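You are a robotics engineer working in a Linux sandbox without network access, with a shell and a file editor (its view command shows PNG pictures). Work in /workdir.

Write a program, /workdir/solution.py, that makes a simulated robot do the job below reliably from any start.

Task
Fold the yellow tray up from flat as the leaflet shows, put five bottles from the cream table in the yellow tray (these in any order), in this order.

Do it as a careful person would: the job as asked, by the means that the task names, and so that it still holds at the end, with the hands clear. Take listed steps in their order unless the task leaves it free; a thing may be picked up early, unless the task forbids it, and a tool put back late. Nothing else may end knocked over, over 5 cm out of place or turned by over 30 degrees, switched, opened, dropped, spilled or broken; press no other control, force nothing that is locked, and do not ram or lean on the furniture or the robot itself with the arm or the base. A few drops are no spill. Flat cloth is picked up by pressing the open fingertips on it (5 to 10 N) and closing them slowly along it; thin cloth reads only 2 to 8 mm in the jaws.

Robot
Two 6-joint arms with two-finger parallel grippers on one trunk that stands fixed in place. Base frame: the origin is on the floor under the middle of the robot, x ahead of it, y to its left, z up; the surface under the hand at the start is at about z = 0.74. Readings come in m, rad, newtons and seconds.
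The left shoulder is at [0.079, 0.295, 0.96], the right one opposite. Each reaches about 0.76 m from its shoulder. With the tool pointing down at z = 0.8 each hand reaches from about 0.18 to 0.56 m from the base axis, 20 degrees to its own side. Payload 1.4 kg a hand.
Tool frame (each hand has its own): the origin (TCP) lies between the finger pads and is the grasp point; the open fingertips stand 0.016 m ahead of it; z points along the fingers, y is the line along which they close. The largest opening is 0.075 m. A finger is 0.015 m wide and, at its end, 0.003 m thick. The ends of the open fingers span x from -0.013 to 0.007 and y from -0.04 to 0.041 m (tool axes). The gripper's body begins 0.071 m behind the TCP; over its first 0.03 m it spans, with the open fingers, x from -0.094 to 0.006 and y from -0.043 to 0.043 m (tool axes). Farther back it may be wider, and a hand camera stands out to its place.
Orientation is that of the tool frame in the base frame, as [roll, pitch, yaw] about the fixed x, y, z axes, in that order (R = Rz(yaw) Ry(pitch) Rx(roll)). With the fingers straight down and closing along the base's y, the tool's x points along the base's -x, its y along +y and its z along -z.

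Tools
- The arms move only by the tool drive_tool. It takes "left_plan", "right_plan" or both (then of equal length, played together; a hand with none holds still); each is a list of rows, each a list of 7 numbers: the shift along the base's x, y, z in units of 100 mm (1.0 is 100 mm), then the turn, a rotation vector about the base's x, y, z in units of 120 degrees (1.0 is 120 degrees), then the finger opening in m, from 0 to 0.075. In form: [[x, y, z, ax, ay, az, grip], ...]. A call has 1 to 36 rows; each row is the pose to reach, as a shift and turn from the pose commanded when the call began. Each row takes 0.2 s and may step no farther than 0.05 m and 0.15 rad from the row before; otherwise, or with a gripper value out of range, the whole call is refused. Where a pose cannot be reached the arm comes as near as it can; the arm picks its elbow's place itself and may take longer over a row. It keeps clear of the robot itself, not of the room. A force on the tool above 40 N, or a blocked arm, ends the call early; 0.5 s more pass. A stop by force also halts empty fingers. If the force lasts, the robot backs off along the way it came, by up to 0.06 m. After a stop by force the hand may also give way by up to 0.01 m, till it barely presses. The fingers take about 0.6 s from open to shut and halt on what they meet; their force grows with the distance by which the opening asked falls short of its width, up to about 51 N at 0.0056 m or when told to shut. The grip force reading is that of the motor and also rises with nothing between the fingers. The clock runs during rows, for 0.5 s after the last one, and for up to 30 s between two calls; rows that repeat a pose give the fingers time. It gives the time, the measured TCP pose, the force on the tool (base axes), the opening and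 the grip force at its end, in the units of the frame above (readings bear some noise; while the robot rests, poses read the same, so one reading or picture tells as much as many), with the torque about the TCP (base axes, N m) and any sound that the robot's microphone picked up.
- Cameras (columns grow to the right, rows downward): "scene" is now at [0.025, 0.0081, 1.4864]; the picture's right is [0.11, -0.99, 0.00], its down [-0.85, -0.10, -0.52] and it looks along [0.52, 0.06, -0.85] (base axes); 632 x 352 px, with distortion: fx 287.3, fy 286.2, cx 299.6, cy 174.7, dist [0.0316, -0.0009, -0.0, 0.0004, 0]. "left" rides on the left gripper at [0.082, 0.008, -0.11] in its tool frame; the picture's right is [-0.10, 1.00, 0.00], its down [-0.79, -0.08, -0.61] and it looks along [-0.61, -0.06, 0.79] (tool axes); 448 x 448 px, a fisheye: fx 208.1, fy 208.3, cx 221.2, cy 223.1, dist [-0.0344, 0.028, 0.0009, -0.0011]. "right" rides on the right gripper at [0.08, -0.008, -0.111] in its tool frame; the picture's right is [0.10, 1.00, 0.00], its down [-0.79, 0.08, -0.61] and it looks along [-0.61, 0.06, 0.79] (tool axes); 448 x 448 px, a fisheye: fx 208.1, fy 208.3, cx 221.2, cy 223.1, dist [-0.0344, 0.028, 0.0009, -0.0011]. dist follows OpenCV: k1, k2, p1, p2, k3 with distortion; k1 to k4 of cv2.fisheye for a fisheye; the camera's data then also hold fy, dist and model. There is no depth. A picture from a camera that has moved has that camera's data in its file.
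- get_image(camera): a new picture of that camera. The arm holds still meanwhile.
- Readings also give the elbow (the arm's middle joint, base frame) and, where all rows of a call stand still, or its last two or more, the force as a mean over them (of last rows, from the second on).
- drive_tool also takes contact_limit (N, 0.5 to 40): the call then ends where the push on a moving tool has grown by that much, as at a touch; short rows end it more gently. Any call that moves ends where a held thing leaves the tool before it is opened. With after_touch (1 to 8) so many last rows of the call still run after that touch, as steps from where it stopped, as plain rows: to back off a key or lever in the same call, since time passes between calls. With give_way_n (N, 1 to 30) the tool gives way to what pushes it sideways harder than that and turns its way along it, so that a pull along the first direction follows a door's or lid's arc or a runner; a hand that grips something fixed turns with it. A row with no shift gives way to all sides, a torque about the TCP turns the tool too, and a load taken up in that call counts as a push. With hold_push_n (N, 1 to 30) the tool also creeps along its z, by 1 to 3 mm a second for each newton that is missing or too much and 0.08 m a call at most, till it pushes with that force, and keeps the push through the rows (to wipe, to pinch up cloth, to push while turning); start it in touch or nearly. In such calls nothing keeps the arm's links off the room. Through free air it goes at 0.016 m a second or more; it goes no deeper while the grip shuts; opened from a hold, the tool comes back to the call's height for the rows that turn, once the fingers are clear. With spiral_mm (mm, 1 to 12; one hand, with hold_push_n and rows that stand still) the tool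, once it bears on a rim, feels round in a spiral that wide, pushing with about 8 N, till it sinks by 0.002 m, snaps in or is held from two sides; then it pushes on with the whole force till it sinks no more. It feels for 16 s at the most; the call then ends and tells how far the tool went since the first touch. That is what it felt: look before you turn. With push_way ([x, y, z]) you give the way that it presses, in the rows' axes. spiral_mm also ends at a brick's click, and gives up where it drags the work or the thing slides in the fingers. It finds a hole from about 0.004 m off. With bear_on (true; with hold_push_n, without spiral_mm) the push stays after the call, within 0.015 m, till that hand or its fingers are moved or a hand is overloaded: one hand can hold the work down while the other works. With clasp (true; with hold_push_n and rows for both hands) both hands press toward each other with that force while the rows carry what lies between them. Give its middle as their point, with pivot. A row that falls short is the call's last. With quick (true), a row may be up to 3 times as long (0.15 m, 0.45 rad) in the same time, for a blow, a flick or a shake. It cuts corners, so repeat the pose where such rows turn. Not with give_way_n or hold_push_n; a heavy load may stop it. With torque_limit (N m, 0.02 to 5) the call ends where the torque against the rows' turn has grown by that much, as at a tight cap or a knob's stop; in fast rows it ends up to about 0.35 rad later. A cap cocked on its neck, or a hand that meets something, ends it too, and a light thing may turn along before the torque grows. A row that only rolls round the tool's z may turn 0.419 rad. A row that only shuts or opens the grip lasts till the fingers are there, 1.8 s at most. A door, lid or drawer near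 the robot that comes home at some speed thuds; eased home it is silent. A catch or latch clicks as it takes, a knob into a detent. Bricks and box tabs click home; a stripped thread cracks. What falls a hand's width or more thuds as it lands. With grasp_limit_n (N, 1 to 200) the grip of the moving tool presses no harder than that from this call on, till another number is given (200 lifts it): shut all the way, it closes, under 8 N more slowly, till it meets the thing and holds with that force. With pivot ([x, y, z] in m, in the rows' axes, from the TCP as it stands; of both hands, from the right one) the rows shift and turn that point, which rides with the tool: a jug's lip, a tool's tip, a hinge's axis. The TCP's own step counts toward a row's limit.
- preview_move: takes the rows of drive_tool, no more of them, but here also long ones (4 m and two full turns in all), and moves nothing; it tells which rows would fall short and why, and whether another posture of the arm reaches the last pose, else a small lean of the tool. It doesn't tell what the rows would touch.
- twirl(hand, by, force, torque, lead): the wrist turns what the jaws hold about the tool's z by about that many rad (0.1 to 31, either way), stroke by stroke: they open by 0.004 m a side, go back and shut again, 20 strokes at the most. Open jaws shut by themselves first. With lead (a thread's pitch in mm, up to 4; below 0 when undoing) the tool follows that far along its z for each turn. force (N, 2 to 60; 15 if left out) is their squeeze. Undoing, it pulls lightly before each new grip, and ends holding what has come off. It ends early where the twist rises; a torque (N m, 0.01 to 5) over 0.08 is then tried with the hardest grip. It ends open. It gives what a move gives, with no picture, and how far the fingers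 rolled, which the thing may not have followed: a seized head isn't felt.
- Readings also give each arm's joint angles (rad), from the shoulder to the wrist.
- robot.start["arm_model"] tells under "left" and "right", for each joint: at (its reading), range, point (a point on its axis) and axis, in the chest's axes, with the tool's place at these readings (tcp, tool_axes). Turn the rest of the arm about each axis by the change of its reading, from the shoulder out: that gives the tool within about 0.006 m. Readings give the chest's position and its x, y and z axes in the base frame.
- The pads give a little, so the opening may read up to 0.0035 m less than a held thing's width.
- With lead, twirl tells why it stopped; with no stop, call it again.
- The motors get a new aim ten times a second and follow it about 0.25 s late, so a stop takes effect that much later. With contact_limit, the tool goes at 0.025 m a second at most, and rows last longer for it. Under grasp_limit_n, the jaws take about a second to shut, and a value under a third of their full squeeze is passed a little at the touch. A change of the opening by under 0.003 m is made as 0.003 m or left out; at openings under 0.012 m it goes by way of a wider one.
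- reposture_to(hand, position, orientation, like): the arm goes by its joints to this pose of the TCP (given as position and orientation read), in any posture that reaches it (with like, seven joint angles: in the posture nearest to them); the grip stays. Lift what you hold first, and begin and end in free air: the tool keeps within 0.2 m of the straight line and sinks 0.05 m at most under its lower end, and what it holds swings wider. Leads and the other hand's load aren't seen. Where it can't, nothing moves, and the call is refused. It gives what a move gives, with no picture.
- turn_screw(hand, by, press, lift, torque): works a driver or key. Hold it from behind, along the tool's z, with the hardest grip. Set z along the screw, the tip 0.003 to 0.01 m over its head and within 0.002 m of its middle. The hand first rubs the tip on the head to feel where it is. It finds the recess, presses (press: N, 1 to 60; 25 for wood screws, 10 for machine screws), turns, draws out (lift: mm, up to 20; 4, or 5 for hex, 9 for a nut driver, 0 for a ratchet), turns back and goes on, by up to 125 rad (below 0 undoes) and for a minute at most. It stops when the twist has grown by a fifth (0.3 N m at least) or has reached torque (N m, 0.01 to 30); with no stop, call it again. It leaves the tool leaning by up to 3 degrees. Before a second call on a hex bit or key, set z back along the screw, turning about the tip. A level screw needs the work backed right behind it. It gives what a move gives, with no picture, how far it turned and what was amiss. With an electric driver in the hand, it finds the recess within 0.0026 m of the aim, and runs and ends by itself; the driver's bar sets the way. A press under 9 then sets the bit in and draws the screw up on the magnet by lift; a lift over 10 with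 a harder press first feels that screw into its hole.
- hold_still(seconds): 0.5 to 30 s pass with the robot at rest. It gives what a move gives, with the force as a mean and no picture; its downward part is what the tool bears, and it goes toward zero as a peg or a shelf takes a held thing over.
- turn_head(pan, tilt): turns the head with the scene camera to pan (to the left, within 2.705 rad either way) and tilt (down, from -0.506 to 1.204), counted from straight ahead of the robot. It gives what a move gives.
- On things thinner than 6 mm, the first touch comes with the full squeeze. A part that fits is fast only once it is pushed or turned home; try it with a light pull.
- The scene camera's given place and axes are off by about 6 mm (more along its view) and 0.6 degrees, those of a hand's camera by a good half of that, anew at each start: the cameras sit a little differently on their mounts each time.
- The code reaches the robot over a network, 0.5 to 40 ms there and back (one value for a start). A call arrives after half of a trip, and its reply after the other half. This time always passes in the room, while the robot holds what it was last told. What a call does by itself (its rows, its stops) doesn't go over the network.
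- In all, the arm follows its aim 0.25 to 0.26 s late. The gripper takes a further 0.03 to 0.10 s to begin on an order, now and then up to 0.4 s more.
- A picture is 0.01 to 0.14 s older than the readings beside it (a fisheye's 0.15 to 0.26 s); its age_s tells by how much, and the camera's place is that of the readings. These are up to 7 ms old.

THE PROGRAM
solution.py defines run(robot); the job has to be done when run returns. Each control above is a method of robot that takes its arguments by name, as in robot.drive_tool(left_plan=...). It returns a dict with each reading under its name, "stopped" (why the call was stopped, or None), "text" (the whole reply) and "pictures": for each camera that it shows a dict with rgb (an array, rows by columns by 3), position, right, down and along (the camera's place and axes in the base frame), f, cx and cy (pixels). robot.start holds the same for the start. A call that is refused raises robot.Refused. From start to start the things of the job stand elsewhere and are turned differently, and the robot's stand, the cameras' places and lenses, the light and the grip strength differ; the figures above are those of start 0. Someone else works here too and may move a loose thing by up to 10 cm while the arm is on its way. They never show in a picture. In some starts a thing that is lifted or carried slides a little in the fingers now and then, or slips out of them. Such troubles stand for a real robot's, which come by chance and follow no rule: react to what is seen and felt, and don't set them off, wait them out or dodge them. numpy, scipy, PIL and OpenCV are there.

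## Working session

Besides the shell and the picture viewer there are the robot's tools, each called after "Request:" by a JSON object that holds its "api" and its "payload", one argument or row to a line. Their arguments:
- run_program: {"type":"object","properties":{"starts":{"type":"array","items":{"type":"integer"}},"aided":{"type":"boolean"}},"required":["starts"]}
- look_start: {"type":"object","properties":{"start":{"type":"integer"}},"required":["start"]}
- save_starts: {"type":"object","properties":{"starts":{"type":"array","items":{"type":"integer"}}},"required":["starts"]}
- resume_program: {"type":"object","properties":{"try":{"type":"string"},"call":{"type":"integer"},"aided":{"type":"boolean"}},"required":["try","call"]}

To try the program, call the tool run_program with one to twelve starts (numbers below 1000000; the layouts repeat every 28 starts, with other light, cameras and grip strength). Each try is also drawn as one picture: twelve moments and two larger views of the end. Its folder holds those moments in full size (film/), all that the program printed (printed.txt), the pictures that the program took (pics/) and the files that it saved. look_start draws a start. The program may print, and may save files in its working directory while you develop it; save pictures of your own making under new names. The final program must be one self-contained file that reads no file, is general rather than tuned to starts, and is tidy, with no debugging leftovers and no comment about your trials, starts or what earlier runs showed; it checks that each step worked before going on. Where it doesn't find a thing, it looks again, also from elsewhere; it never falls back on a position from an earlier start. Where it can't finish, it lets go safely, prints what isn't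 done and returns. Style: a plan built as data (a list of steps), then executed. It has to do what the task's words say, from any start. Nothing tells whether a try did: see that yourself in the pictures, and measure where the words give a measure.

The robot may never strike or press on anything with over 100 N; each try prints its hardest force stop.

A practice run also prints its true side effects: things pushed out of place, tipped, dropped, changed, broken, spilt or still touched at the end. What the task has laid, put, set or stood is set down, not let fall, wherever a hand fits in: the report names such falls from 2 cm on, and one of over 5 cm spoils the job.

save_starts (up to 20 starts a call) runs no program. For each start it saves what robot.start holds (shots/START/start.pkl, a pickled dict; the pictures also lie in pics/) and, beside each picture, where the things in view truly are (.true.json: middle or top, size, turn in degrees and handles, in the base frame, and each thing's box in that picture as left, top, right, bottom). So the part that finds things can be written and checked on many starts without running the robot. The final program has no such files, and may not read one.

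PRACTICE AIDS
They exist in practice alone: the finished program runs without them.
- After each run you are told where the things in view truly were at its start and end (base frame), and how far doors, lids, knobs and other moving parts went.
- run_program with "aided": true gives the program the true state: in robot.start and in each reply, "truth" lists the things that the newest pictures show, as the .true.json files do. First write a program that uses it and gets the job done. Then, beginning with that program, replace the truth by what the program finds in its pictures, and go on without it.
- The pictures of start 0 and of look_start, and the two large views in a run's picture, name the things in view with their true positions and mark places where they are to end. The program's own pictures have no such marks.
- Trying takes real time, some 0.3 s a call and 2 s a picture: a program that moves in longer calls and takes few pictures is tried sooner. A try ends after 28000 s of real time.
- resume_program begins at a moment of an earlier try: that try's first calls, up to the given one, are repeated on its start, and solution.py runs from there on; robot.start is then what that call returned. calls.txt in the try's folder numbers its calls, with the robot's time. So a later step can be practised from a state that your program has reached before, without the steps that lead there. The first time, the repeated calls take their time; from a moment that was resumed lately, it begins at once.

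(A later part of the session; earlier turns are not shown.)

```bash
cd /workdir && cat src/h_moves.py src/i_job.py
```

```text
# ---------------------------------------------------------------- the hands' moves, in the tray frame
# Each script takes the creases' present angles and some settings, and gives its waypoints by phase.

def posed(tilt, lean, roll=0):
    """Tool axes: fingers down, tilted away from the robot, then leaning to the left."""
    return about(X, lean) @ aimed(0, tilt, roll)


def fingertip(R, toward, grip, corner=False):
    """The end of the pad of the finger that lies toward a direction, or that end's lower corner."""
    x = (.0073 if R[2, 0] < 0 else -.006) if corner else 0
    return A([x, math.copysign(grip / 2, R[:, 1] @ toward), TIP[2]])


def hinged(way, s, angle, **changes):
    """A waypoint given on a flat long wall, carried along as that wall is folded."""
    Q, hinge = about(-s * Y, angle), A([s * HALF_WIDTH, 0, CARD / 2])
    return way.but(p=hinge + Q @ (way.p - hinge), R=Q @ way.R, shape={**way.shape, ('wall', s): angle}, **changes)


def let_off(way, grip, back=.06, **changes):
    """Stop pressing, open, and draw back along the fingers."""
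    way = way.but(force=NO_FORCE, rows=2)
    return [way, way.but(grip=grip, rows=3), way.but(-way.R[:, 2] * back, grip=grip, **changes)]


def springback(angle):
    """Where a crease comes to rest after it was bent to an angle."""
    return .59 * (angle - 10)


def pin(shape, v, u, tilt, lean):
    """Hold the blank down with the closed fingertips."""
    R = posed(tilt, lean)
    spot = Way([v, u, CARD], R, 0, tool=fingertip(R, -UP, .0028, corner=True))
    return dict(near=[spot.but(UP * .05)], press=[spot.but(UP * .012), spot.but(rows=3), spot.but(force=-15 * UP, rows=3)])


def flick(shape, s, e, tilt, push=3):
    """Press a fingertip against the end of a flat ear and take it up by friction, so that it stays off the table."""
    out, R, ear = e * Y, posed(tilt, -8 * e), ('ear', s, e)
    root = A([s * .087, e * EAR_ROOT, 0])
    edge = Way(root + out * EAR, R, OPEN, -out * push, fingertip(R, out, OPEN, corner=True))
    arc = [edge.but(p=root + swing(out, angle) * EAR, force=-swing(out, angle) * push, shape={ear: angle})
           for angle in (.4, .8, 1.2, 1.6, 2.2, 3, 5, 9, 15, 22, 30, 38, 46)]
    beside, top = edge.but(out * .006, force=NO_FORCE), arc[-1].but(force=NO_FORCE, shape={ear: 20})
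    return dict(near=[beside.but(UP * .05)], land=[beside],
                lift=[edge.but(force=edge.force - UP, rows=4), edge.but(rows=3), *arc,
                      top.but((UP + out) * .005, rows=2), top.but(UP * .01 + out * .035)])


def stroke(shape, s, e, tilt, top):
    """Scoop up a raised ear, pinch it, and swing its wall up by it."""
    ear, out, steep, grip = ('ear', s, e), e * Y, 68, .05
    wall, first, root = shape['wall', s], min(shape[ear], steep), A([s * .092, e * EAR_ROOT, CARD / 2])
    height = hinged(Way(root + swing(out, first) * EAR, DOWN, 0), s, wall).p[2]
    begin = A([first, np.clip(height - .01, .004, .012), min(tilt, 10 + .33 * tilt)])

    def scoop(f):
        angle, depth, tilted = begin * (1 - f) + A([steep, .03, tilt]) * f
        R = posed(tilted - s * wall, e * (steep - 90))
        return Way(root + swing(out, angle) * EAR - swing(out, steep) * depth + swing(out, steep - 90) * CARD / 2,
                   R, grip, tool=fingertip(R, out, grip), shape={ear: angle})

    under, held = scoop(0), Way(root + swing(out, steep) * (EAR - .03), scoop(1).R, 0, shape={ear: steep})
    rest = hinged(held, s, max(springback(top), wall))
    return dict(near=[hinged(under.but(out * .014 + UP * .02), s, wall)],
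                scoop=[hinged(way, s, wall) for way in [under.but(out * .008), *map(scoop, np.linspace(0, 1, 5))]],
                pinch=[hinged(held, s, wall, rows=5), hinged(held, s, wall, rows=3)],
                swing=[hinged(held, s, angle, force=-3 * UP) for angle in np.linspace(wall, top, 6)[1:]],
                leave=[hinged(held, s, (top + springback(top)) / 2), rest,
                       *let_off(rest, .04, shape={**rest.shape, ear: springback(steep)})])


def clamp(shape, s, u, lean, roll, height=0., down=8):
    """Set one fingertip at the foot of a creased wall and close the other on it, which stands it upright."""
    R = posed(0, lean, roll)

    def inner(v, z, grip, force=0, **changes):
        return Way([s * v, u, CARD + z], R, grip, -UP * force, fingertip(R, -s * X, grip, corner=True), **changes)

    upright = {('wall', s): 90}
    return dict(near=[inner(.048, .075, OPEN)],
                straddle=[inner(.048, height + .008, OPEN), inner(.064, height + .003, .068, rows=2), inner(.064, height, .068, down, rows=3)],
                pinch=[inner(.066, height, 0, down, rows=14, shape=upright), inner(.066, height, 0, down, rows=3, shape=upright)])


def overfold(shape, s, e, lean, top, depth=.014):
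    """Clamp a wall and its raised ear together and bend them far inward, so that the wall then stands by itself."""
    phases = clamp(shape, s, e * .112, lean, 90 * e, .01, 3)
    flat = {('ear', s, e): 0}
    held = Way([s * (HALF_WIDTH + depth), e * .112, CARD / 2], about(s * Y, 90) @ posed(0, lean, 90 * e), 0, -4 * UP, shape=flat)
    return dict(phases, swing=[hinged(held, s, angle) for angle in np.linspace(90, top, 6)],
                leave=[*(hinged(held, s, angle) for angle in np.linspace(top, 86, 4)[1:]), *let_off(hinged(held, s, 86), .03)])


def fold_ear(shape, s, e, lean, roll):
    """Sweep an ear round with the back of one finger and pinch it against its wall; the other finger then nudges the wall upright."""
    R, inward, ear, z, radius = posed(0, -e * lean, roll), -s * X, ('ear', s, e), .03, .044
    root = A([s * (HALF_WIDTH + .035 / math.tan(math.radians(shape['wall', s]))), e * EAR_ROOT, z])
    outline = A([(x, np.sign(R[:, 1] @ inward) * y, -back) for back in (0, .017)
                 for x in (.0073, -.006 - .93 * back) for y in (0, .0014 + .25 * back)]) @ R.T

    def behind(angle, gap=0, after=None):
        grip, ahead = np.interp(angle, [0, 60], [.03, OPEN]), swing(e * Y, angle + 90, inward)
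        return Way(root + swing(e * Y, angle, inward) * radius - ahead * ((outline @ ahead).max() + CARD / 2 + gap),
                   R, grip, tool=fingertip(R, inward, grip), shape={ear: angle if after is None else after})

    first = min(shape[ear], 100)
    start = behind(first, .012)
    pinch = Way([s * (HALF_WIDTH - .0025), e * (EAR_ROOT - radius + .004), z], R, .012, rows=5, shape={ear: 170})
    nudge = Way(pinch.p - inward * .004, R, OPEN, inward * 1.5, fingertip(R, -inward, OPEN), 2, {ear: 91})
    clear = nudge.but(-inward * .014, force=NO_FORCE, rows=4)
    return dict(near=[start.but(UP * .055)],
                sweep=[start, *map(behind, np.linspace(first, 140, 12))], pinch=[pinch, pinch.but(rows=3)],
                leave=[nudge.but(rows=6), nudge, clear, clear.but(UP * .06)])


def raise_flap(shape, e, tilt):
    """Slip a finger under an end flap while the other hand lifts the tray, and bend the flap up."""
    out, R, steep, outer = e * Y, posed(tilt, -30 * e), 60, ('outer', e)
    root = A([-.03, e * HALF_LENGTH, CARD / 2])

    def under(angle, depth, inward=0., lift=0.):
        return Way(root + swing(out, angle) * FLAP + swing(out, angle - 90) * CARD / 2 - swing(out, max(steep, angle)) * depth,
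                   R, OPEN, swing(out, angle + 90) * lift - out * inward, fingertip(R, out, OPEN, corner=True), 2, {outer: angle})

    low = under(11.5, .014)
    return dict(near=[low.but(out * .025 + UP * .05, shape={})], wait=[low.but(out * .025, shape={})],
                slip=[low.but(rows=3), under(11.5, .014, 2.5).but(rows=4), under(15, .014, 2.5, 1), under(22, .014, 2.5, 1)],
                bend=[under(25, .015, 2, 2), under(35, .018, 1, 2), under(45, .02, .5, 2),
                      *(under(angle, .022, 0, 2) for angle in (55, 65, 75, 85, 90))],
                leave=[under(75, .022, 0, 1.3), under(60, .022, 0, .6), under(45, .022),
                       under(42, .01).but(out * .015), under(50, -.02).but(out * .02, shape={outer: 42})])


def on_flap(e, angle):
    """Where a fingertip lies on a flap that is wrapped this far over the ears, and the end's shape by then.

    It keeps near the ridge at first, so that the ridge's outer crease bends before its inner one."""
    top, lever = min(.8 * angle, 98), np.interp(angle, [0, 30, 100, 135], [.035, .024, .024, .035])
    return A([0, e * EAR_ROOT, .051]) + swing(UP, angle, -e * Y) * lever + swing(e * Y, angle) * .0052, (90, top, angle - top)


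def roll_end(shape, e, tilt):
    """Push a raised flap upright with the back of one finger and wrap it over the ears, the other finger outside."""
    out, (first, top, inner) = e * Y, (shape[name, e] for name in ('outer', 'top', 'inner'))

    def finger(p, lean, grip, bends):
        R = posed(tilt, -e * lean)
        return Way(p, R, grip, tool=fingertip(R, -out, grip), rows=2, shape=end_shape(e, *bends))

    def upright(angle):
        lean, heading = np.interp(angle, [45, 90], [30, 15]), angle + top + inner
        edge = A([0, e * HALF_LENGTH, CARD / 2]) + swing(out, angle) * OUTER + swing(out, angle + top) * TOP + swing(out, heading) * INNER
        return finger(edge + swing(out, heading - 90) * CARD - swing(out, max(104 - lean, heading)) * .016,
                      lean, np.interp(angle, [45, 90], [.01, .055]), (angle, top, inner))

    def over(angle):
        p, bends = on_flap(e, angle)
        grip = min(.06, .1145 + np.interp(angle, [120, 135, 152], [.018, .012, 0]) - p @ out)
        return finger(p, np.interp(angle, [0, 90], [15, 0]), grip, bends)

    start = upright(first)
    return dict(near=[start.but(out * .02 + UP * .03)], behind=[start.but(out * .012)],
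                push=[*map(upright, np.linspace(first, 90, 5)), *map(over, np.linspace(top + inner + 10, 152, 14))])


def roll_again(shape, e, tilt):
    """Stand a sprung end's outer wall up with one fingertip and press its inner wall down with the other."""
    out, (first, top, inner) = e * Y, (shape[name, e] for name in ('outer', 'top', 'inner'))

    def tips(outside, inside, bends):
        gap = outside - inside
        R = posed(tilt, e * math.degrees(math.atan2(gap[2], gap @ out)))
        return Way(outside, R, length(gap), tool=fingertip(R, out, length(gap)), rows=2, shape=end_shape(e, *bends))

    def upright(angle):
        p = A([0, e * (HALF_LENGTH + CARD / 2), 0]) + swing(out, angle) * OUTER - swing(out, max(angle, 65)) * .014
        p[2] = max(p[2], .006)
        return tips(p, p + swing(-out, 25) * .07, (angle, top, inner))

    def over(angle):
        p, bends = on_flap(e, angle)
        return tips(A([0, e * .1145, min(.034, p[2])]), p, bends)

    behind = upright(first).but(out * .012)
    return dict(near=[behind.but(swing(out, 65) * .06)], behind=[behind],
                push=[*map(upright, np.linspace(first, 90, 6)), *map(over, np.linspace(85, 152, 9))])


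def latch(shape, e, tilt, width=.009):
    """Squeeze a rolled end together low down, then ease the grip and drag its inner wall down, tabs into slots."""
    low = Way([0, e * .1095, .013], posed(tilt, 0), 0, rows=3, shape=end_shape(e, 90, 78, 101))
    wide, eased, dragging = low.but(-e * Y * .011, grip=.034), width + .0045, low.but(force=e * Y * 7 - UP * 13)
    return dict(near=[wide.but(UP * .064, grip=.06)], straddle=[wide, wide.but(rows=1)], squeeze=[low.but(rows=1), low.but(rows=5)],
                drag=[dragging, dragging.but(grip=eased, rows=1), dragging.but(grip=eased), low.but(grip=eased)],
                leave=let_off(low.but(grip=eased), .03))


def press_ridge(shape, e, tilt, roll):
    """Press a latched end's ridge level with the closed fingertips set across it."""
    ridge = Way([0, e * .107, .052], posed(tilt, 0, roll), 0, rows=3)
    pressing = ridge.but(force=-22 * UP)
    return dict(near=[ridge.but(UP * .03)], above=[ridge.but(UP * .005)],
                press=[ridge, pressing.but(rows=5), pressing, ridge], leave=[ridge.but(UP * .04)])


def take(shape, bottle, hold):
    """Set the open jaws round a bottle. The hold is their azimuth (from its axis, if it lies), tilt, lean round it and opening."""
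    azimuth, tilt, lean, grip = hold
    spot, R = bottle.foot + bottle.axis * .046, aimed(azimuth, tilt)
    if not bottle.standing:
        R = about(bottle.axis, lean) @ about(UP, bearing(bottle.axis)) @ R
        spot = spot + about(bottle.axis, lean) @ UP * (.003 + 2.5e-4 * abs(lean))
    grasp = Way(spot, R, grip, tool=A([-.004, 0, 0]))
    return dict(near=[grasp.but(p=[*spot[:2], .115])], down=[grasp.but(UP * .03), grasp])


def carry(shape, bottle, hold, goal, heading):
    """Take a bottle and set it down. The goal is how it is then to stand or lie, and the lift needed to get it there."""
    phases, (target, rise), shut = take(shape, bottle, hold), goal, .03
    grasp = phases['down'][-1].but(grip=shut)
    if target.standing:
        righted = np.eye(3) if bottle.standing else about(np.cross(bottle.axis, UP), 90)
        Q = about(UP, heading + 90 - bearing(righted @ grasp.R[:, 1])) @ righted
    else:
        Q = about(UP, bearing(target.axis) - bearing(bottle.axis))
    down = grasp.but(p=target.foot + Q @ (grasp.p - bottle.foot), R=Q @ grasp.R)
    up, over = (way.but(p=[*way.p[:2], .046 + rise], force=WEIGHT * UP) for way in (grasp, down))
    between = [up.but(p=up.p + (over.p - up.p) * f, R=turn(rotvec(Q) * f) @ up.R) for f in (.25, .5, .75)]

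    def release(way):
        return [way.but(rows=2), way.but(grip=.052, rows=3), way.but(UP * .035, grip=.052), way.but(UP * .08, grip=.052)]

    return dict(phases, shut=[grasp.but(rows=7)], carry=[up, *between, over],
                lower=[down.but(UP * .012, force=over.force), down.but(rows=3), down.but(force=-2 * UP, rows=2)],
                leave=release(down), back=[up, grasp.but(UP * .012), *release(grasp)])


# ---------------------------------------------------------------- choosing among ways to do a move

ENOUGH = .008           # more room than this is no gain


def worth(margin):
    """Room that is lacking counts for more than room to spare."""
    return margin + 3 * np.minimum(margin + .001, 0)


def about_at(ideal, values, price):
    """Values for a setting, each with a cost in metres of room that it would be worth giving up to avoid it."""
    return {value: abs(value - ideal) * price for value in values}


class Choice:
    """A script for one hand with all combinations of its settings; those given as dicts list values and their costs."""

    def __init__(self, side, script, shape, avoid=(), **settings):
        self.side, self.script = side, script
        tables = [values.items() if isinstance(values, dict) else [(values, 0)] for values in settings.values()]
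        combinations = list(itertools.product(*tables))
        self.settings = [dict(zip(settings, (value for value, _ in row))) for row in combinations]
        self.costs = A([sum(cost for _, cost in row) for row in combinations])
        ways = [sum(script(shape, **setting).values(), []) for setting in self.settings]
< truncated lines 268-356 >
...          for azimuth, tilt in (*RIGHTING, (0, -15), (0, 5), (0, 25), (0, 45), (180, -34), (180, -15), (180, 5), (180, 25))]
    return [Choice(side, take, shape, HINGES, bottle=bottle, hold={
        (*hold, grip): cost + price for hold, cost in table.items() for grip, price in ((.068, 0), (.054, .004), (.047, .008))}) for table in tables]


def work_ahead(shape, stage):
    """The moves of a stage ('wall', or an end), each with the shape that the tray will have by then."""
    if stage == 'wall':
        shape = {**shape, ('wall', -1): 89}
        return [ways_to_overfold({**shape, ('wall', 1): 42}, 1), *ways_to_crease(shape, 1, 1)]
    shape = {**shape, **UPRIGHT}
    eared = {**shape, ('ear', 1, stage): 90, ('ear', -1, stage): 90}
    choices = [ways_to_fold_ear(shape, s, stage) for s in (1, -1) if shape['ear', s, stage] <= TURNED_IN]
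    if shape['outer', stage] + shape['top', stage] <= LIFTED:
        choices.append(ways_at_flap(raise_flap, eared, stage))
    else:
        choices.append(ways_to_press({**eared, **end_shape(stage, 90, 90, 90)}, stage))
    return choices + [ways_at_flap(roll_end, {**eared, **end_shape(stage, 42, 0, 0)}, stage)]

# ---------------------------------------------------------------- looking and getting about

TABLE = .74
HOME = {side: Way([.29, y, 1.01], aimed(0, 25), OPEN) for side, y in zip(SIDES, (.26, -.26))}
ALOFT = {side: Way([.30, y, 1.16], aimed(0, 40), OPEN) for side, y in zip(SIDES, (.29, -.29))}


class Hands:
    """What is known of the tray and the room, and moves made with that knowledge."""

    def __init__(self, robot):
        self.rig = Rig(robot)
        self.arms = self.rig.arms
        self.rng = np.random.default_rng(1)
        self.tray, self.room, self.surveyed = None, None, False
        self.unsure = set()         # creases that were bent since they were last seen
        self.locked = set()         # creases that a latched end holds
        self.loaded = []            # the bottles in the tray, in its frame

    def bottles(self):
        return self.room.bottles + [bottle.placed(self.tray) for bottle in self.loaded]

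    def free(self, side, spheres):
        """The least gap between an arm, in each of some postures, and everything else."""
        gaps = [self.room.gaps(spheres), spheres[..., 2] - TABLE - BULK - (0 if self.surveyed else HEIGHT),
                self.tray.distances(spheres).min(-1) - BULK]
        gaps += [bottle.distance(spheres) - BULK for bottle in self.bottles()]
        return np.minimum(np.min(gaps, (0, -1)), apart(spheres, self.arms[OTHER[side]].spheres()) - .02)

    def travel(self, side, way):
        """Take a hand through free air to a waypoint in the base frame, round whatever is in the way."""
        arm = self.arms[side]
        chain = arm.chain
        end, room = chain.ik(way.tcp - arm.error, way.R)
        if room < -.05:
            raise Trouble(f'the {side} hand cannot reach that far')

        def raised(q, shift):
            p, R = chain.fk(q)[:2]
            return np.clip(chain.ik(p + shift, R)[0], chain.range[:, 0] + .06, chain.range[:, 1] - .06)

        def route(vias):
            knots = A([arm.goal, *vias, end])
            along = np.r_[0, np.cumsum(np.linalg.norm(np.diff(knots, axis=0) * [1.3, 1.3, 1.3, 1, 1, .7], axis=1) + 1e-6)]
            count = math.ceil(along[-1] / .1) + 2
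            share = np.arange(1, count + 1) / count
            eased = (share - .1 * np.sin(2 * np.pi * share)) * along[-1]
            path = np.stack([np.interp(eased, along, joint) for joint in knots.T], 1)
            grips = arm.grip + (way.grip - arm.grip) * np.clip(2 * share - .5, 0, 1)
            gaps = self.free(side, chain.spheres(np.r_[[arm.goal], path], np.r_[arm.grip, grips]))
            wanted = np.minimum(.02, np.minimum(gaps[0] + .03 * eased, gaps[-1] + .03 * (along[-1] - eased)))
            return (gaps[1:] - wanted).min() - .001 * along[-1], path, grips

        middle, home = (arm.goal + end) / 2, chain.ik(HOME[side].tcp, HOME[side].R)[0]
        plans = [[]] + [[raised(arm.goal, UP * a), raised(middle, UP * b), raised(end, UP * c)] for a, b, c in (
            (0, .05, 0), (.04, .08, .04), (.08, .12, .08), (.13, .16, .13))] + [[raised(arm.goal, UP * .06), home, raised(end, UP * .06)]]
        plans += [[raised(q, self.rng.normal(0, .04, 3) + UP * .07) for q in (arm.goal, middle, end)] for _ in range(40)]
        routes = []
        for vias in plans:
            routes.append(route(vias))
            if routes[-1][0] > -.005:
                break
        _, path, grips = max(routes, key=lambda r: r[0])
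        if max(r[0] for r in routes) < -.02:
            raise Trouble(f'no free way for the {side} hand')
        self.rig.drive(side, path, grips, np.zeros((len(path), 6)), np.zeros((len(path), 3)))

    def rest(self, side, ahead=()):
        """Take an idle hand home, or aloft if the other arm is in the way, now or in some postures ahead."""
        arm, others = self.arms[side], A([self.arms[OTHER[side]].spheres(), *ahead])
        way = max(HOME[side], ALOFT[side], key=lambda way: min(apart(arm.spheres_at(way), others).min(), .05))
        if np.linalg.norm(arm.aim().p - way.p) > .025 or arm.grip < OPEN:
            self.travel(side, way)

    def go_home(self):
        for side in SIDES * 2:
            self.rest(side)

    def go(self, side, ways, step=.012, **options):
        """Follow waypoints given in the tray frame."""
        bends = {hinge: angle for way in ways for hinge, angle in way.shape.items() if hinge not in self.locked}
        self.unsure.update(bends)
        self.rig.move(side, [way.but(-self.arms[side].error) for way in self.tray.place(ways)], step, **options)
        self.tray.angles.update(bends)

    def push(self, side, ways, limit):
        """Follow waypoints one by one against a load, each time adding the force that was felt at the last."""
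        load = NO_FORCE
        for way in ways:
            self.go(side, [way.but(force=load)], .006)
            load = self.arms[side].felt(way.tool) @ self.tray.T
            if np.linalg.norm(load) > limit:
                raise Trouble(f'the {side} hand met too much resistance')

    def where(self, side, tool=TIP):
        return self.tray.local(self.arms[side].point(tool) + self.arms[side].error)

    def picture(self, name):
        """A picture for seeing the tray in, with the bottles masked."""
        camera = self.rig.picture(name)
        for bottle in self.bottles():
            camera.hide(bottle.foot + np.outer([.015, .035, .058], bottle.axis), np.full(3, .023))
        return camera

    def fit(self, cameras, hinges=()):
        """Fit the tray and some of its creases to the pictures, and tell whether they show it about where it is thought to be."""
        tray, hinges = self.tray.folded({}), [hinge for hinge in HINGES if hinge in hinges]
        if hinges:
            track(tray, cameras, hinges)
            tray = tray.folded(self.tray.angles)
        for hinge in reversed(hinges):
            if hinge[0] == 'outer':
                guess(tray, cameras, hinge)
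        for hinge in hinges:
            if hinge[0] in ('wall', 'ear'):
                guess(tray, cameras, hinge)
        loose = [hinge for hinge in hinges if hinge[0] == 'wall' or (hinge[0] in ('ear', 'outer') and tray.angles[hinge] <= TURNED_IN)]
        expected, agreed = track(tray, cameras, loose).sum(0)
        share = 1 / 3 if self.loaded and len(cameras) == 1 else 1 / 2
        if agreed < max(20, expected * share) or length(tray.centre - self.tray.centre) > .026:
            return False
        self.tray = tray
        self.unsure -= set(hinges)
        return True

    def look(self, side, hinges=(), tool=TIP):
        """Learn from a hand's camera where the hand truly is beside the tray, and with the scene camera how some creases stand."""
        arm, camera = self.arms[side], self.picture(side)
        if not self.fit([camera, self.picture('scene')] if hinges else [camera], hinges):
            raise Trouble(f'the {side} camera does not show the tray as expected')
        place, axes = arm.mounted()
        arm.error = camera.p + camera.R @ axes.T @ (tool - place) - arm.point(tool)

    def land(self, side, way):
        """Bring a fingertip down onto the table by sight."""
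        arm, height = self.arms[side], 1
        self.go(side, [way.but(UP * .008)], .02)
        for _ in range(6):
            self.look(side, tool=way.tool)
            miss, last, height = way.p - self.where(side, way.tool), height, arm.point(way.tool)[2]
            if miss[2] > -.0003 or (miss[2] > -.002 and last - height < .0007):
                return
            astray = np.hypot(*miss[:2]) > .003 and miss[2] < -.004
            miss[2] = miss[2] + .004 if astray else max(miss[2] - .001, -.005)
            self.rig.move(side, [arm.aim(way.tool).but(self.tray.T @ miss, rows=2)], .004)

    def viewpoints(self, side, count):
        """Unlike postures from which a hand's camera sees much of the blank."""
        arm, rng, n = self.arms[side], self.rng, 1500
        tips = self.tray.centre + rng.uniform([-.25, -.25, .095], [.04, .25, .13], (n, 3))
        R = A([aimed(b + rng.uniform(-50, 50), rng.uniform(0, 35), rng.uniform(-90, 90)) for b in bearing(tips - arm.chain.points[0])])
        q, room = arm.chain.ik(tips - R @ TIP, R)
        q, R, tips = (column[room > .15] for column in (q, R, tips))
        place, axes = arm.mounted()
        corners = np.concatenate(self.tray.outlines())
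        rays = unit((corners - (tips + R @ (place - TIP))[:, None]) @ R @ axes)
        seen = ((rays[..., 2] > .62) & (rays[..., 1] < .05)).sum(1) * (self.free(side, arm.chain.spheres(q, OPEN)) > .012)
        q, chosen = q[seen >= min(.6 * seen.max(), np.sort(seen)[-30:][0]) + 1e-9], [arm.goal]
        for _ in range(count):
            chosen.append(q[np.argmax(np.linalg.norm((q[:, None] - chosen) * [2, 2, 2, 1, 1, .6], axis=2).min(1))])
        p, R = arm.chain.fk(sorted(chosen[1:], key=lambda q: q[5]))[:2]
        return [Way(tcp + axes @ TIP, axes, OPEN) for tcp, axes in zip(p, R)]

    def calibrate(self):
        blank, views = self.tray, {}
        for side, arm in self.arms.items():
            self.rig.picture(side)
            for way in self.viewpoints(side, 6):
                with contextlib.suppress(Trouble):
                    self.travel(side, way)
                camera, seen = self.rig.picture(side), self.tray.folded({})
                (expected, agreed), = track(seen, [camera], radii=(30, 22, 16, 12, 8, 6, 4, 3, 3, 3))
                if agreed > max(40, .7 * expected):
                    views.setdefault(arm, []).append((camera, seen))
                    self.tray = calibrate(views, blank)
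            if len(views.get(arm, ())) < 4:
                raise Trouble(f'the {side} camera did not make out the blank')
            self.travel(side, HOME[side])
        for arm in views:
            arm.doubt = A([.003] * 3 + [.012] * 3)

    def margins(self, choice, tray, others=(), shortlist=200, firm=(), loose=None):
        """The least room to the arm's limits, the room, the other arm's spheres and the bottles, for the settings that could be best."""
        chain = self.arms[choice.side].chain
        q, room = chain.ik(tray.at(choice.p), tray.T @ choice.R)
        bound, margins = np.minimum(np.minimum(room.min(1) / 10, choice.own), ENOUGH), np.full(len(room), -1.)
        hopes = worth(bound) - choice.costs
        order = np.argsort(-hopes)[:shortlist]
        for listed in np.array_split(order, math.ceil(len(order) / 20)):
            if (worth(margins) - choice.costs).max() >= hopes[listed[0]]:
                break
            spheres = chain.spheres(q[listed], choice.grip[listed])
            gaps = [self.room.gaps(spheres).min(-1), self.room.bottle_gaps(spheres, BULK, firm, loose)]
            margins[listed] = np.minimum(bound[listed], np.min(gaps + [apart(spheres, other) - self.rig.berth for other in others], (0, 2)))
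        return margins

    def best(self, choice, tray, margins):
        index, chain = np.argmax(worth(margins) - choice.costs), self.arms[choice.side].chain
        q = chain.ik(tray.at(choice.p[index]), tray.T @ choice.R[index])[0]
        return Work(choice, index, margins[index], chain.spheres(q, choice.grip[index]))

    def choose(self, choice, others=(), **options):
        return self.best(choice, self.tray, self.margins(choice, self.tray, others, **options))

    def leeway(self, tray, firm):
        """How far the tray keeps from the room and the bottles, and where its floor is pressed on from the table's edge."""
        floor, rim = tray.at([(v, e * u, 0) for v, u in ((-HALF_WIDTH, .075), (-.04, HALF_LENGTH)) for e in (1, -1)]), tray.rim()
        return min(self.room.gaps(rim, .004).min(), floor[:, 0].min() - self.room.near - .005, self.room.bottle_gaps(rim, .01, firm) - .002)

    def placing(self, tray, hold, choices, firm=()):
        """Where a hand with this hold should slide the tray for the work ahead: stations on the way, hold and works."""
        room, start, merit, best = self.room, self.leeway(tray, firm), -1, ([tray], None, [])
        places = [Tray([x, y, TABLE], yaw, tray.angles) for x in np.arange(max(room.near + .08, .34), .58, .02)
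                  for y in np.arange(room.right + .2, min(room.left - .2, .3), .035) for yaw in range(-42, 43, 12)]
        efforts = [.01 * np.linalg.norm(place.centre - tray.centre) + 2e-5 * abs(place.yaw - tray.yaw) + .001 for place in places]
        holding = self.margins(hold, tray, firm=firm)
        least = sum((choice.costs + np.maximum(ENOUGH - choice.own, 0)).min() for choice in choices)
        for cost, place in sorted([(0, tray), *zip(efforts, places)], key=lambda pair: pair[0]):
            if holding.max() - least - cost <= merit + .0015:
                break
            margin, works = min(holding.max(), self.leeway(place, firm) + .002), []
            for choice in choices:
                if worth(margin) - cost <= merit:
                    break
                works.append(self.best(choice, place, self.margins(choice, place, shortlist=6, firm=firm)))
                margin, cost = min(margin, works[-1].margin), cost + works[-1].cost
            if worth(margin) - cost > merit:
                stations = [Tray(tray.centre + (place.centre - tray.centre) * f, tray.yaw + (place.yaw - tray.yaw) * f, tray.angles)
                            for f in np.linspace(0, 1, 6)]
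                margins = np.min([holding, *(self.margins(hold, station, firm=firm) for station in stations[1::2])], 0)
                grip = self.best(hold, tray, np.minimum(margins, margin))
                if grip.merit - cost > merit and min(self.leeway(station, firm) for station in stations) >= min(start, 0) - .002:
                    merit, best = grip.merit - cost, (stations, grip, works)
        return best
```

```bash
cd /workdir && sed -n 266,360p src/h_moves.py
```

```text
        self.costs = A([sum(cost for _, cost in row) for row in combinations])
        ways = [sum(script(shape, **setting).values(), []) for setting in self.settings]
        self.p, self.R, self.grip = (A([[getattr(way, name) for way in row] for row in ways]) for name in ('tcp', 'R', 'grip'))
        hand, groups = hand_spheres(self.p, self.R, self.grip), {}
        gaps = (hand[..., 2] - BULK[:HAND])[..., BACK[:HAND] > .02].min(-1)
        for i, k in np.ndindex(gaps.shape):
            groups.setdefault(tuple(ways[i][k].shape.items()), []).append((i, k))
        first = 0 if avoid else FINGERS
        counted = (np.arange(first, HAND) >= FINGERS)[:, None] | A([name in avoid for name in NAMES])
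        for bends, members in groups.items():
            members = tuple(zip(*members))
            distances = Tray(np.zeros(3), 0, {**shape, **dict(bends)}).distances(hand[members][:, first:])
            gaps[members] = np.minimum(gaps[members], (distances - BULK[first:HAND, None])[:, counted].min(-1))
        self.own = gaps.min(1)


class Work:
    """A chosen way to do a move: its margin to everything fixed, its cost, and the spheres that the arm sweeps."""

    def __init__(self, choice, index, margin, spheres):
        self.side, self.script, self.setting, self.cost = choice.side, choice.script, choice.settings[index], choice.costs[index]
        self.margin, self.merit, self.spheres = margin, worth(margin) - self.cost, spheres

    def phases(self, tray, **changes):
        return self.script(tray.angles, **{**self.setting, **changes})


HAND_AT = {1: 'left', -1: 'right'}
UPRIGHT = {('wall', -1): 89, ('wall', 1): 81}
RIGHTING = [(0, -34), (180, 45)]        # holds on a lying bottle that leave the hand clear of the table once it stands


def ways_to_pin(shape, s, e):
    return Choice(HAND_AT[-e], pin, shape, [name for name in HINGES if name[0] in ('wall', 'ear')],
                  v=about_at(s * .04, s * A([0, .02, .04]), .02), u=about_at(-e * .05, -e * A([0, .05, .095, .14]), .005),
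                  tilt=about_at(10, (0, 10, 25, 40), 4e-5), lean=about_at(e * 10, e * A([0, 10, 25]), 2e-5))


def ways_to_flick(shape, s, e):
    return Choice(HAND_AT[e], flick, shape, s=s, e=e, tilt=about_at(8, (-12, -5, 0, 8, 15, 22, 30), 1e-4))


def ways_to_stroke(shape, s, e):
    wall = shape['wall', s]
    tops = {top: 1e-4 * (90 - top) + 8e-4 * max(min(35 + 1.7 * wall, 80) - top, 0) for top in range(25, 91, 5) if springback(top) > wall + 4}
    return Choice(HAND_AT[e], stroke, shape, s=s, e=e, top=tops,
                  tilt=about_at(10, range(-30, 16, 5) if s > 0 else range(-15, 61, 5), 1e-5))


def ways_to_crease(shape, s, e):
    """The moves that it is likely to take to crease a wall."""
    return [ways_to_flick(shape, s, e),
            *(ways_to_stroke({**shape, ('wall', s): wall, ('ear', s, e): ear}, s, e) for wall, ear in ((0, 16), (24, 36)))]


def ways_to_clamp(shape, e):
    """The hand at end e holds the near wall."""
    return Choice(HAND_AT[e], clamp, shape, [('ear', -1, e)], s=-1, u=about_at(e * .068, e * A([.068, .052]), .05),
                  lean={0: .009, -e * 15: .002, -e * 20: 0, -e * 30: .001, -e * 40: .002}, roll={-90 * e: 0, 90 * e: .002})


def ways_to_overfold(shape, e):
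    """The near ear gives way if the hand brushes it, and the wall holds the hand back by the last few degrees."""
    choice = Choice(HAND_AT[e], overfold, {**shape, ('ear', -1, e): 0}, s=1, e=e,
                    lean=about_at(0, range(-30, 21, 10), 1e-4), top=about_at(144, (140, 142, 144), 1.5e-3))
    choice.own += .005
    return choice


def ways_to_fold_ear(shape, s, e):
    return Choice(HAND_AT[e], fold_ear, shape, s=s, e=e, lean=about_at(15, (5, 15, 25), 1e-4), roll={90 * s * e: 0, -90 * s * e: .001})


def ways_at_flap(script, shape, e):
    return Choice(HAND_AT[e], script, shape, e=e, tilt=about_at(10, (0, 10, 20, 30), 1e-4))


def ways_to_press(shape, e):
    return Choice(HAND_AT[e], press_ridge, shape, e=e, tilt=about_at(0, (0, 10, 20, 30), 5e-5),
                  roll={90: 0, -90: 0, 60: .002, -60: .002, 30: .006, -30: .006})


def ways_to_take(side, shape, bottle, shoulder):
    """A choice for each tilt of the hand."""
    if bottle.standing:
        ahead = bearing(bottle.foot - shoulder)
        tables = [{(azimuth, tilt, 0): cost + 4e-5 * abs(tilt - 10) for azimuth, cost in about_at(ahead, ahead + np.arange(-90, 91, 12), 1e-5).items()}
                  for tilt in (0, 15, 30, 42, 50, 57)]
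    else:
        tables = [{(azimuth, tilt, lean): 2e-4 * abs(lean) for lean in (0, -22, 22)}
                  for azimuth, tilt in (*RIGHTING, (0, -15), (0, 5), (0, 25), (0, 45), (180, -34), (180, -15), (180, 5), (180, 25))]
    return [Choice(side, take, shape, HINGES, bottle=bottle, hold={
        (*hold, grip): cost + price for hold, cost in table.items() for grip, price in ((.068, 0), (.054, .004), (.047, .008))}) for table in tables]
```

```bash
cd /workdir && sed -n 350,552p src/j_steps.py; cat src/k_plan.py
```

```text
            self.press_down(e)
            self.tray.angles.update(end_shape(e, 90, 90, 90))

    def roll(self, e):
        """Roll a flap in, and give the work that follows, for which the hand is then in place."""
        shape = self.tray.angles
        work = self.begin(ways_at_flap(roll_again if shape['top', e] + shape['inner', e] > 85 else roll_end, shape, e))
        phases = work.phases(self.tray)
        self.go(work.side, phases['near'] + phases['behind'])
        self.push(work.side, phases['push'], 16)
        work.script = latch
        return work

    def snap(self, work):
        """Work the tabs into their slots. The squeeze also shows just where the end is."""
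        side, flat = work.side, 0
        self.play(work, 'straddle')
        for _ in range(4):
            self.play(work, 'squeeze', grasp_limit_n=200)
            width = self.arms[side].width
            if not .006 < width < .02:
                raise Trouble('the end is not between the fingers')
            self.tray.centre = self.tray.at(Y * (self.where(side) - work.phases(self.tray)['squeeze'][0].p))
            phases, flat = work.phases(self.tray, width=width), flat + (width < .0105)
            self.go(side, phases['drag'], pressing=True)
            if self.rig.clicked or flat == 2:
                break
        self.go(side, phases['leave'])

    def press_down(self, e):
        work = self.begin(ways_to_press(self.tray.angles, e))
        self.play(work, 'near', 'above')
        phases = work.phases(self.tray)
        miss = Y * (phases['above'][0].p - self.where(work.side))
        self.go(work.side, [way.but(miss) for way in phases['press']], pressing=True)
        self.go(work.side, phases['leave'])

    # ---- bottles

    def forecast(self):
        """Reckon what the later stages will sweep, so that a bottle is seldom set aside twice."""
        tray, zones = self.tray.folded({('wall', -1): 45}), []
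        for stage, e in (('wall', -1), (1, -1), (-1, 1)):
            hold, ahead = ways_to_clamp(tray.angles, e), work_ahead(tray.angles, stage)
            if self.margins(hold, tray).max() < .003:
                hold, ahead = ways_to_clamp(tray.angles, -e), [hold, *ahead]
            stations, grip, works = self.placing(tray, hold, ahead)
            zones.append(swept([grip, *works] if grip else [], stations))
            tray = stations[-1].folded(UPRIGHT if stage == 'wall' else {('ear', s, stage): 90 for s in (1, -1)})
        self.zone = np.concatenate(zones)

    def cleared(self, plan):
        """Make a plan and clear the zone that it sweeps; where a bottle cannot be moved, plan anew round it."""
        firm = []
        while True:
            result, zone = plan(firm)
            stuck = self.make_room(zone, firm)
            if not stuck:
                return result
            firm += stuck

    def make_room(self, zone, firm=()):
        """Set aside the bottles that stand in a zone, and give those for which no way was found."""
        for _ in range(BOTTLES + 2):
            blocking = [bottle for bottle in self.room.bottles if bottle not in firm and clearance(bottle, zone) < .006]
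            plan = self.plan_aside(blocking, zone)
            if not plan:
                break
            self.move_bottle(*plan)
        self.go_home()
        return blocking

    def parking(self, bottle, zone, rim=.035):
        """A few good places to stand a bottle outside a zone (tray frame), with their costs."""
        room = self.room
        feet = Map([room.near + rim, room.right + .04], [.68, room.left - .07], TABLE, .02).points.reshape(-1, 3)
        middles, others = feet + UP * HEIGHT / 2, [other for other in room.bottles if other is not bottle]
        around = np.min([room.gaps(middles, .06), self.tray.distances(middles).min(-1) - .055,
                         *(other.distance(middles) - .045 for other in others)], 0)
        reach = np.min([length((feet - arm.chain.points[0])[:, :2]) for arm in self.arms.values()], 0)
        feet, reach = (column[(around > 0) & (reach < .6)] for column in (feet, reach))
        now, later = (A([clearance(Bottle(foot), spheres) for foot in feet]) for spheres in (zone, self.zone))
        costs = (.5 * np.maximum(.018 - now, 0) + 1. * (now < .008) + .08 * np.maximum(.025 - later, 0)
                 + .01 * length(feet - bottle.foot) + .015 * abs(reach - .42))
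        places = {}
        while len(places) < 4 and len(costs) and costs.min() < 1:
            foot = feet[np.argmin(costs)]
            places[Bottle(foot).seen_from(self.tray)] = costs.min()
            costs[length(feet - foot) < .05] = 1
        return places

    def beds(self, bottle, zone):
        """Ways to lay a bottle down outside a zone, well off the table's edge; best are those from which it can be stood up."""
        def righted(bed):
            holds = {(*hold, 0, .068): 0 for hold in RIGHTING}
            return any(self.choose(Choice(side, take, self.tray.angles, HINGES, bottle=bed, hold=holds), **self.around(side, bottle)).margin > 0
                       for side in SIDES)

        beds = {Bottle(place.foot + UP * RADIUS - axis * HEIGHT / 2, axis): cost for place, cost in self.parking(bottle, zone, .08).items()
                for axis in (swing(X, heading, Y) for heading in range(0, 360, 24))}
        good = list(filter(righted, beds))
        return {bed: cost + .006 * (bed not in good) + .004 * min((length(bed.axis - other.axis) for other in good), default=0)
                for bed, cost in beds.items()}

    def spots(self, bottle):
        """The free places in the tray; the near ones are filled first."""
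        others = [other.seen_from(self.tray) for other in self.bottles() if other is not bottle]
        for table in (SPOTS, SPARE_SPOTS):
            free = [(v, u) for v, u in table if all(other.distance(A([v, u, .03])) > RADIUS + .005 for other in others)]
            if free:
                return {Bottle([v, u, CARD]): .11 * (v - min(free)[0]) for v, u in free}
        return {}

    def around(self, side, bottle):
        """What a hand has to keep clear of while it moves a bottle."""
        return dict(others=[self.arms[OTHER[side]].spheres_at(ALOFT[OTHER[side]])], loose=(),
                    firm=[other for other in self.bottles() if other is not bottle])

    def plan_carry(self, bottles, places, headings):
        """A good way to take one of some bottles to one of its places, and that bottle."""
        reaches = [(length((bottle.foot - arm.chain.points[0])[:2]), side, bottle) for bottle in bottles for side, arm in self.arms.items()]
        plans, places = [], functools.cache(places)
        for _, side, bottle in sorted((row for row in reaches if row[0] < .72), key=lambda row: row[0]):
            own, around, goals = bottle.seen_from(self.tray), self.around(side, bottle), {}
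            takes = [self.choose(choice, **around) for choice in ways_to_take(side, self.tray.angles, own, self.tray.local(self.arms[side].chain.points[0]))]
            holds = {work.setting['hold']: work.cost for work in takes if work.margin > -.004}
            if not holds or not places(bottle):
                continue
            for place, cost in places(bottle).items():
                line = np.linspace(bottle.middle, self.tray.at(place.middle), 30)
                rise = (.1 if any(other.distance(line).min() < RADIUS + .008 for other in around['firm'])
                        else .075 if self.tray.distances(line).min() < .042 else .025)
                goals[place, rise] = cost + .02 * rise
            choice = Choice(side, carry, self.tray.angles, HINGES, bottle=own, hold=holds, goal=goals, heading=about_at(0, headings, 1e-5))
            plans.append((self.choose(choice, **around), bottle))
            if plans[-1][0].merit > min(ENOUGH - .003 - choice.costs.min(), .003) and plans[-1][0].margin > .004:
                break
        return max((plan for plan in plans if plan[0].margin > -.004), key=lambda plan: plan[0].merit, default=None)

    def plan_aside(self, bottles, zone):
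        """Plan to set a bottle down outside a zone. A lying one is stood up, or else laid where that can be done."""
        standing, lying = ([bottle for bottle in bottles if bottle.standing == upright] for upright in (True, False))
        return (self.plan_carry(standing, functools.partial(self.parking, zone=zone), (-45, 0, 45))
                or self.plan_carry(lying, functools.partial(self.parking, zone=zone), range(-150, 151, 30))
                or self.plan_carry(lying, functools.partial(self.beds, zone=zone), (0,)))

    def plan_loading(self, bottles):
        """Plan to stand a bottle in the tray, or where that cannot be done in one go, to set it down elsewhere first."""
        return (self.plan_carry([bottle for bottle in bottles if bottle.standing], self.spots, (-20, 0, 20))
                or self.plan_aside(bottles, A([[*bottle.middle, .04] for bottle in bottles])))

    def move_bottle(self, work, bottle):
        side, arm, (target, rise) = work.side, self.arms[work.side], work.setting['goal']
        self.rest(OTHER[side], work.spheres)
        arm.error = np.zeros(3)
        self.travel(side, self.tray.place(work.phases(self.tray)['near'])[0])
        self.handled = bottle
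        if refine(bottle, [self.rig.picture(side)], self.tray, (.016, .004)) < FAINT:
            raise Trouble('the bottle is no longer there')
        ways = work.phases(self.tray, bottle=bottle.seen_from(self.tray))
        self.go(side, ways['near'] + ways['down'])
        self.go(side, ways['shut'], grasp_limit_n=25)
        if not .032 < arm.width < .041:
            raise Trouble('the bottle is not between the fingers')
        inside, below = self.in_tray(target.placed(self.tray)), min(self.where(side, ways['shut'][0].tool)[2] - ways['shut'][0].p[2], 0)
        try:
            self.go(side, ways['carry'], .02, carrying=True)
            if inside:
                bottle.foot = self.tray.at(target.foot) + UP * rise
                self.look(side)
            self.go(side, [way.but(UP * below) for way in ways['lower']], .01, carrying=True)
        except Trouble:
            if arm.width > .033:
                here = Way(self.where(side), self.tray.T.T @ arm.pose()[1], arm.grip)
                self.go(side, [here.but(p=[*here.p[:2], ways['back'][0].p[2] - TIP[2]]), *ways['back']])
            raise
        self.room.bottles.remove(bottle)
        if inside:
            self.loaded.append(target)
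        else:
            self.room.bottles.append(target.placed(self.tray))
        self.go(side, [way.but(UP * below) for way in ways['leave']], grasp_limit_n=200)

    def load(self, count):
        """Have this many bottles stand in the tray. One that has fallen into it is seen to first."""
        if self.hold:
            self.inspect()
        self.zone = self.zone[:0]
        for _ in range(6):
            if not self.room.bottles and len(self.loaded) < count:
                self.search()
            if len(self.loaded) >= count:
                return
            plan = self.plan_loading(list(filter(self.in_tray, self.room.bottles))) or self.plan_loading(self.room.bottles)
            if not plan:
                break
            self.move_bottle(*plan)
        raise Trouble('no way was found to move a bottle' if self.room.bottles else 'no more bottles were found')

    def check(self):
        self.inspect()
        if len(self.loaded) < BOTTLES:
            raise Trouble('a bottle is not in its place')


# ---------------------------------------------------------------- the plan

WALLS, ENDS = {1: 'far', -1: 'near'}, {1: 'left', -1: 'right'}
PLAN = [
    ('survey the table', Job.survey, ()),
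    ('crease the near wall', Job.crease_near_wall, ()),
    ('crease the far wall', Job.crease_far_wall, ()),
    ('stand the far wall up', Job.stand_far_wall, ()),
    *((f'turn in the {WALLS[s]} {ENDS[e]} ear', Job.turn_ear_in, (s, e)) for e in (1, -1) for s in (1, -1)),
    *((f'lift the {ENDS[e]} flap', Job.lift_flap, (e,)) for e in (-1, 1)),
    ('roll the left end in and latch it', Job.close_end, (1,)),
    ('press the left end level', Job.level_end, (1,)),
    ('roll the right end in and latch it', Job.close_end, (-1,)),
    ('press the right end level', Job.level_end, (-1,)),
    *((f'put bottle {count} in the tray', Job.load, (count,)) for count in range(1, BOTTLES + 1)),
    ('take the hands clear and check the result', Job.check, ()),
]
TRIES = 4           # of each step


def run(robot):
    """Go through the plan. After a mishap, take stock and go through it again; steps that are done are passed over."""
    job, mishaps, failures = Job(robot), [0] * len(PLAN), (Trouble, ValueError, robot.Refused)
    while max(mishaps) < TRIES:
        index = 0
        try:
            if any(mishaps):
                job.recover()
            for index, (_, step, arguments) in enumerate(PLAN):
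                step(job, *arguments)
            return
        except failures as trouble:
            print(f'{PLAN[index][0]}: {trouble}')
            mishaps[index] += 1
    if job.tray:
        with contextlib.suppress(*failures):
            job.let_go()
    print('Not done:', '; '.join(name for name, *_ in PLAN[index:]))
```

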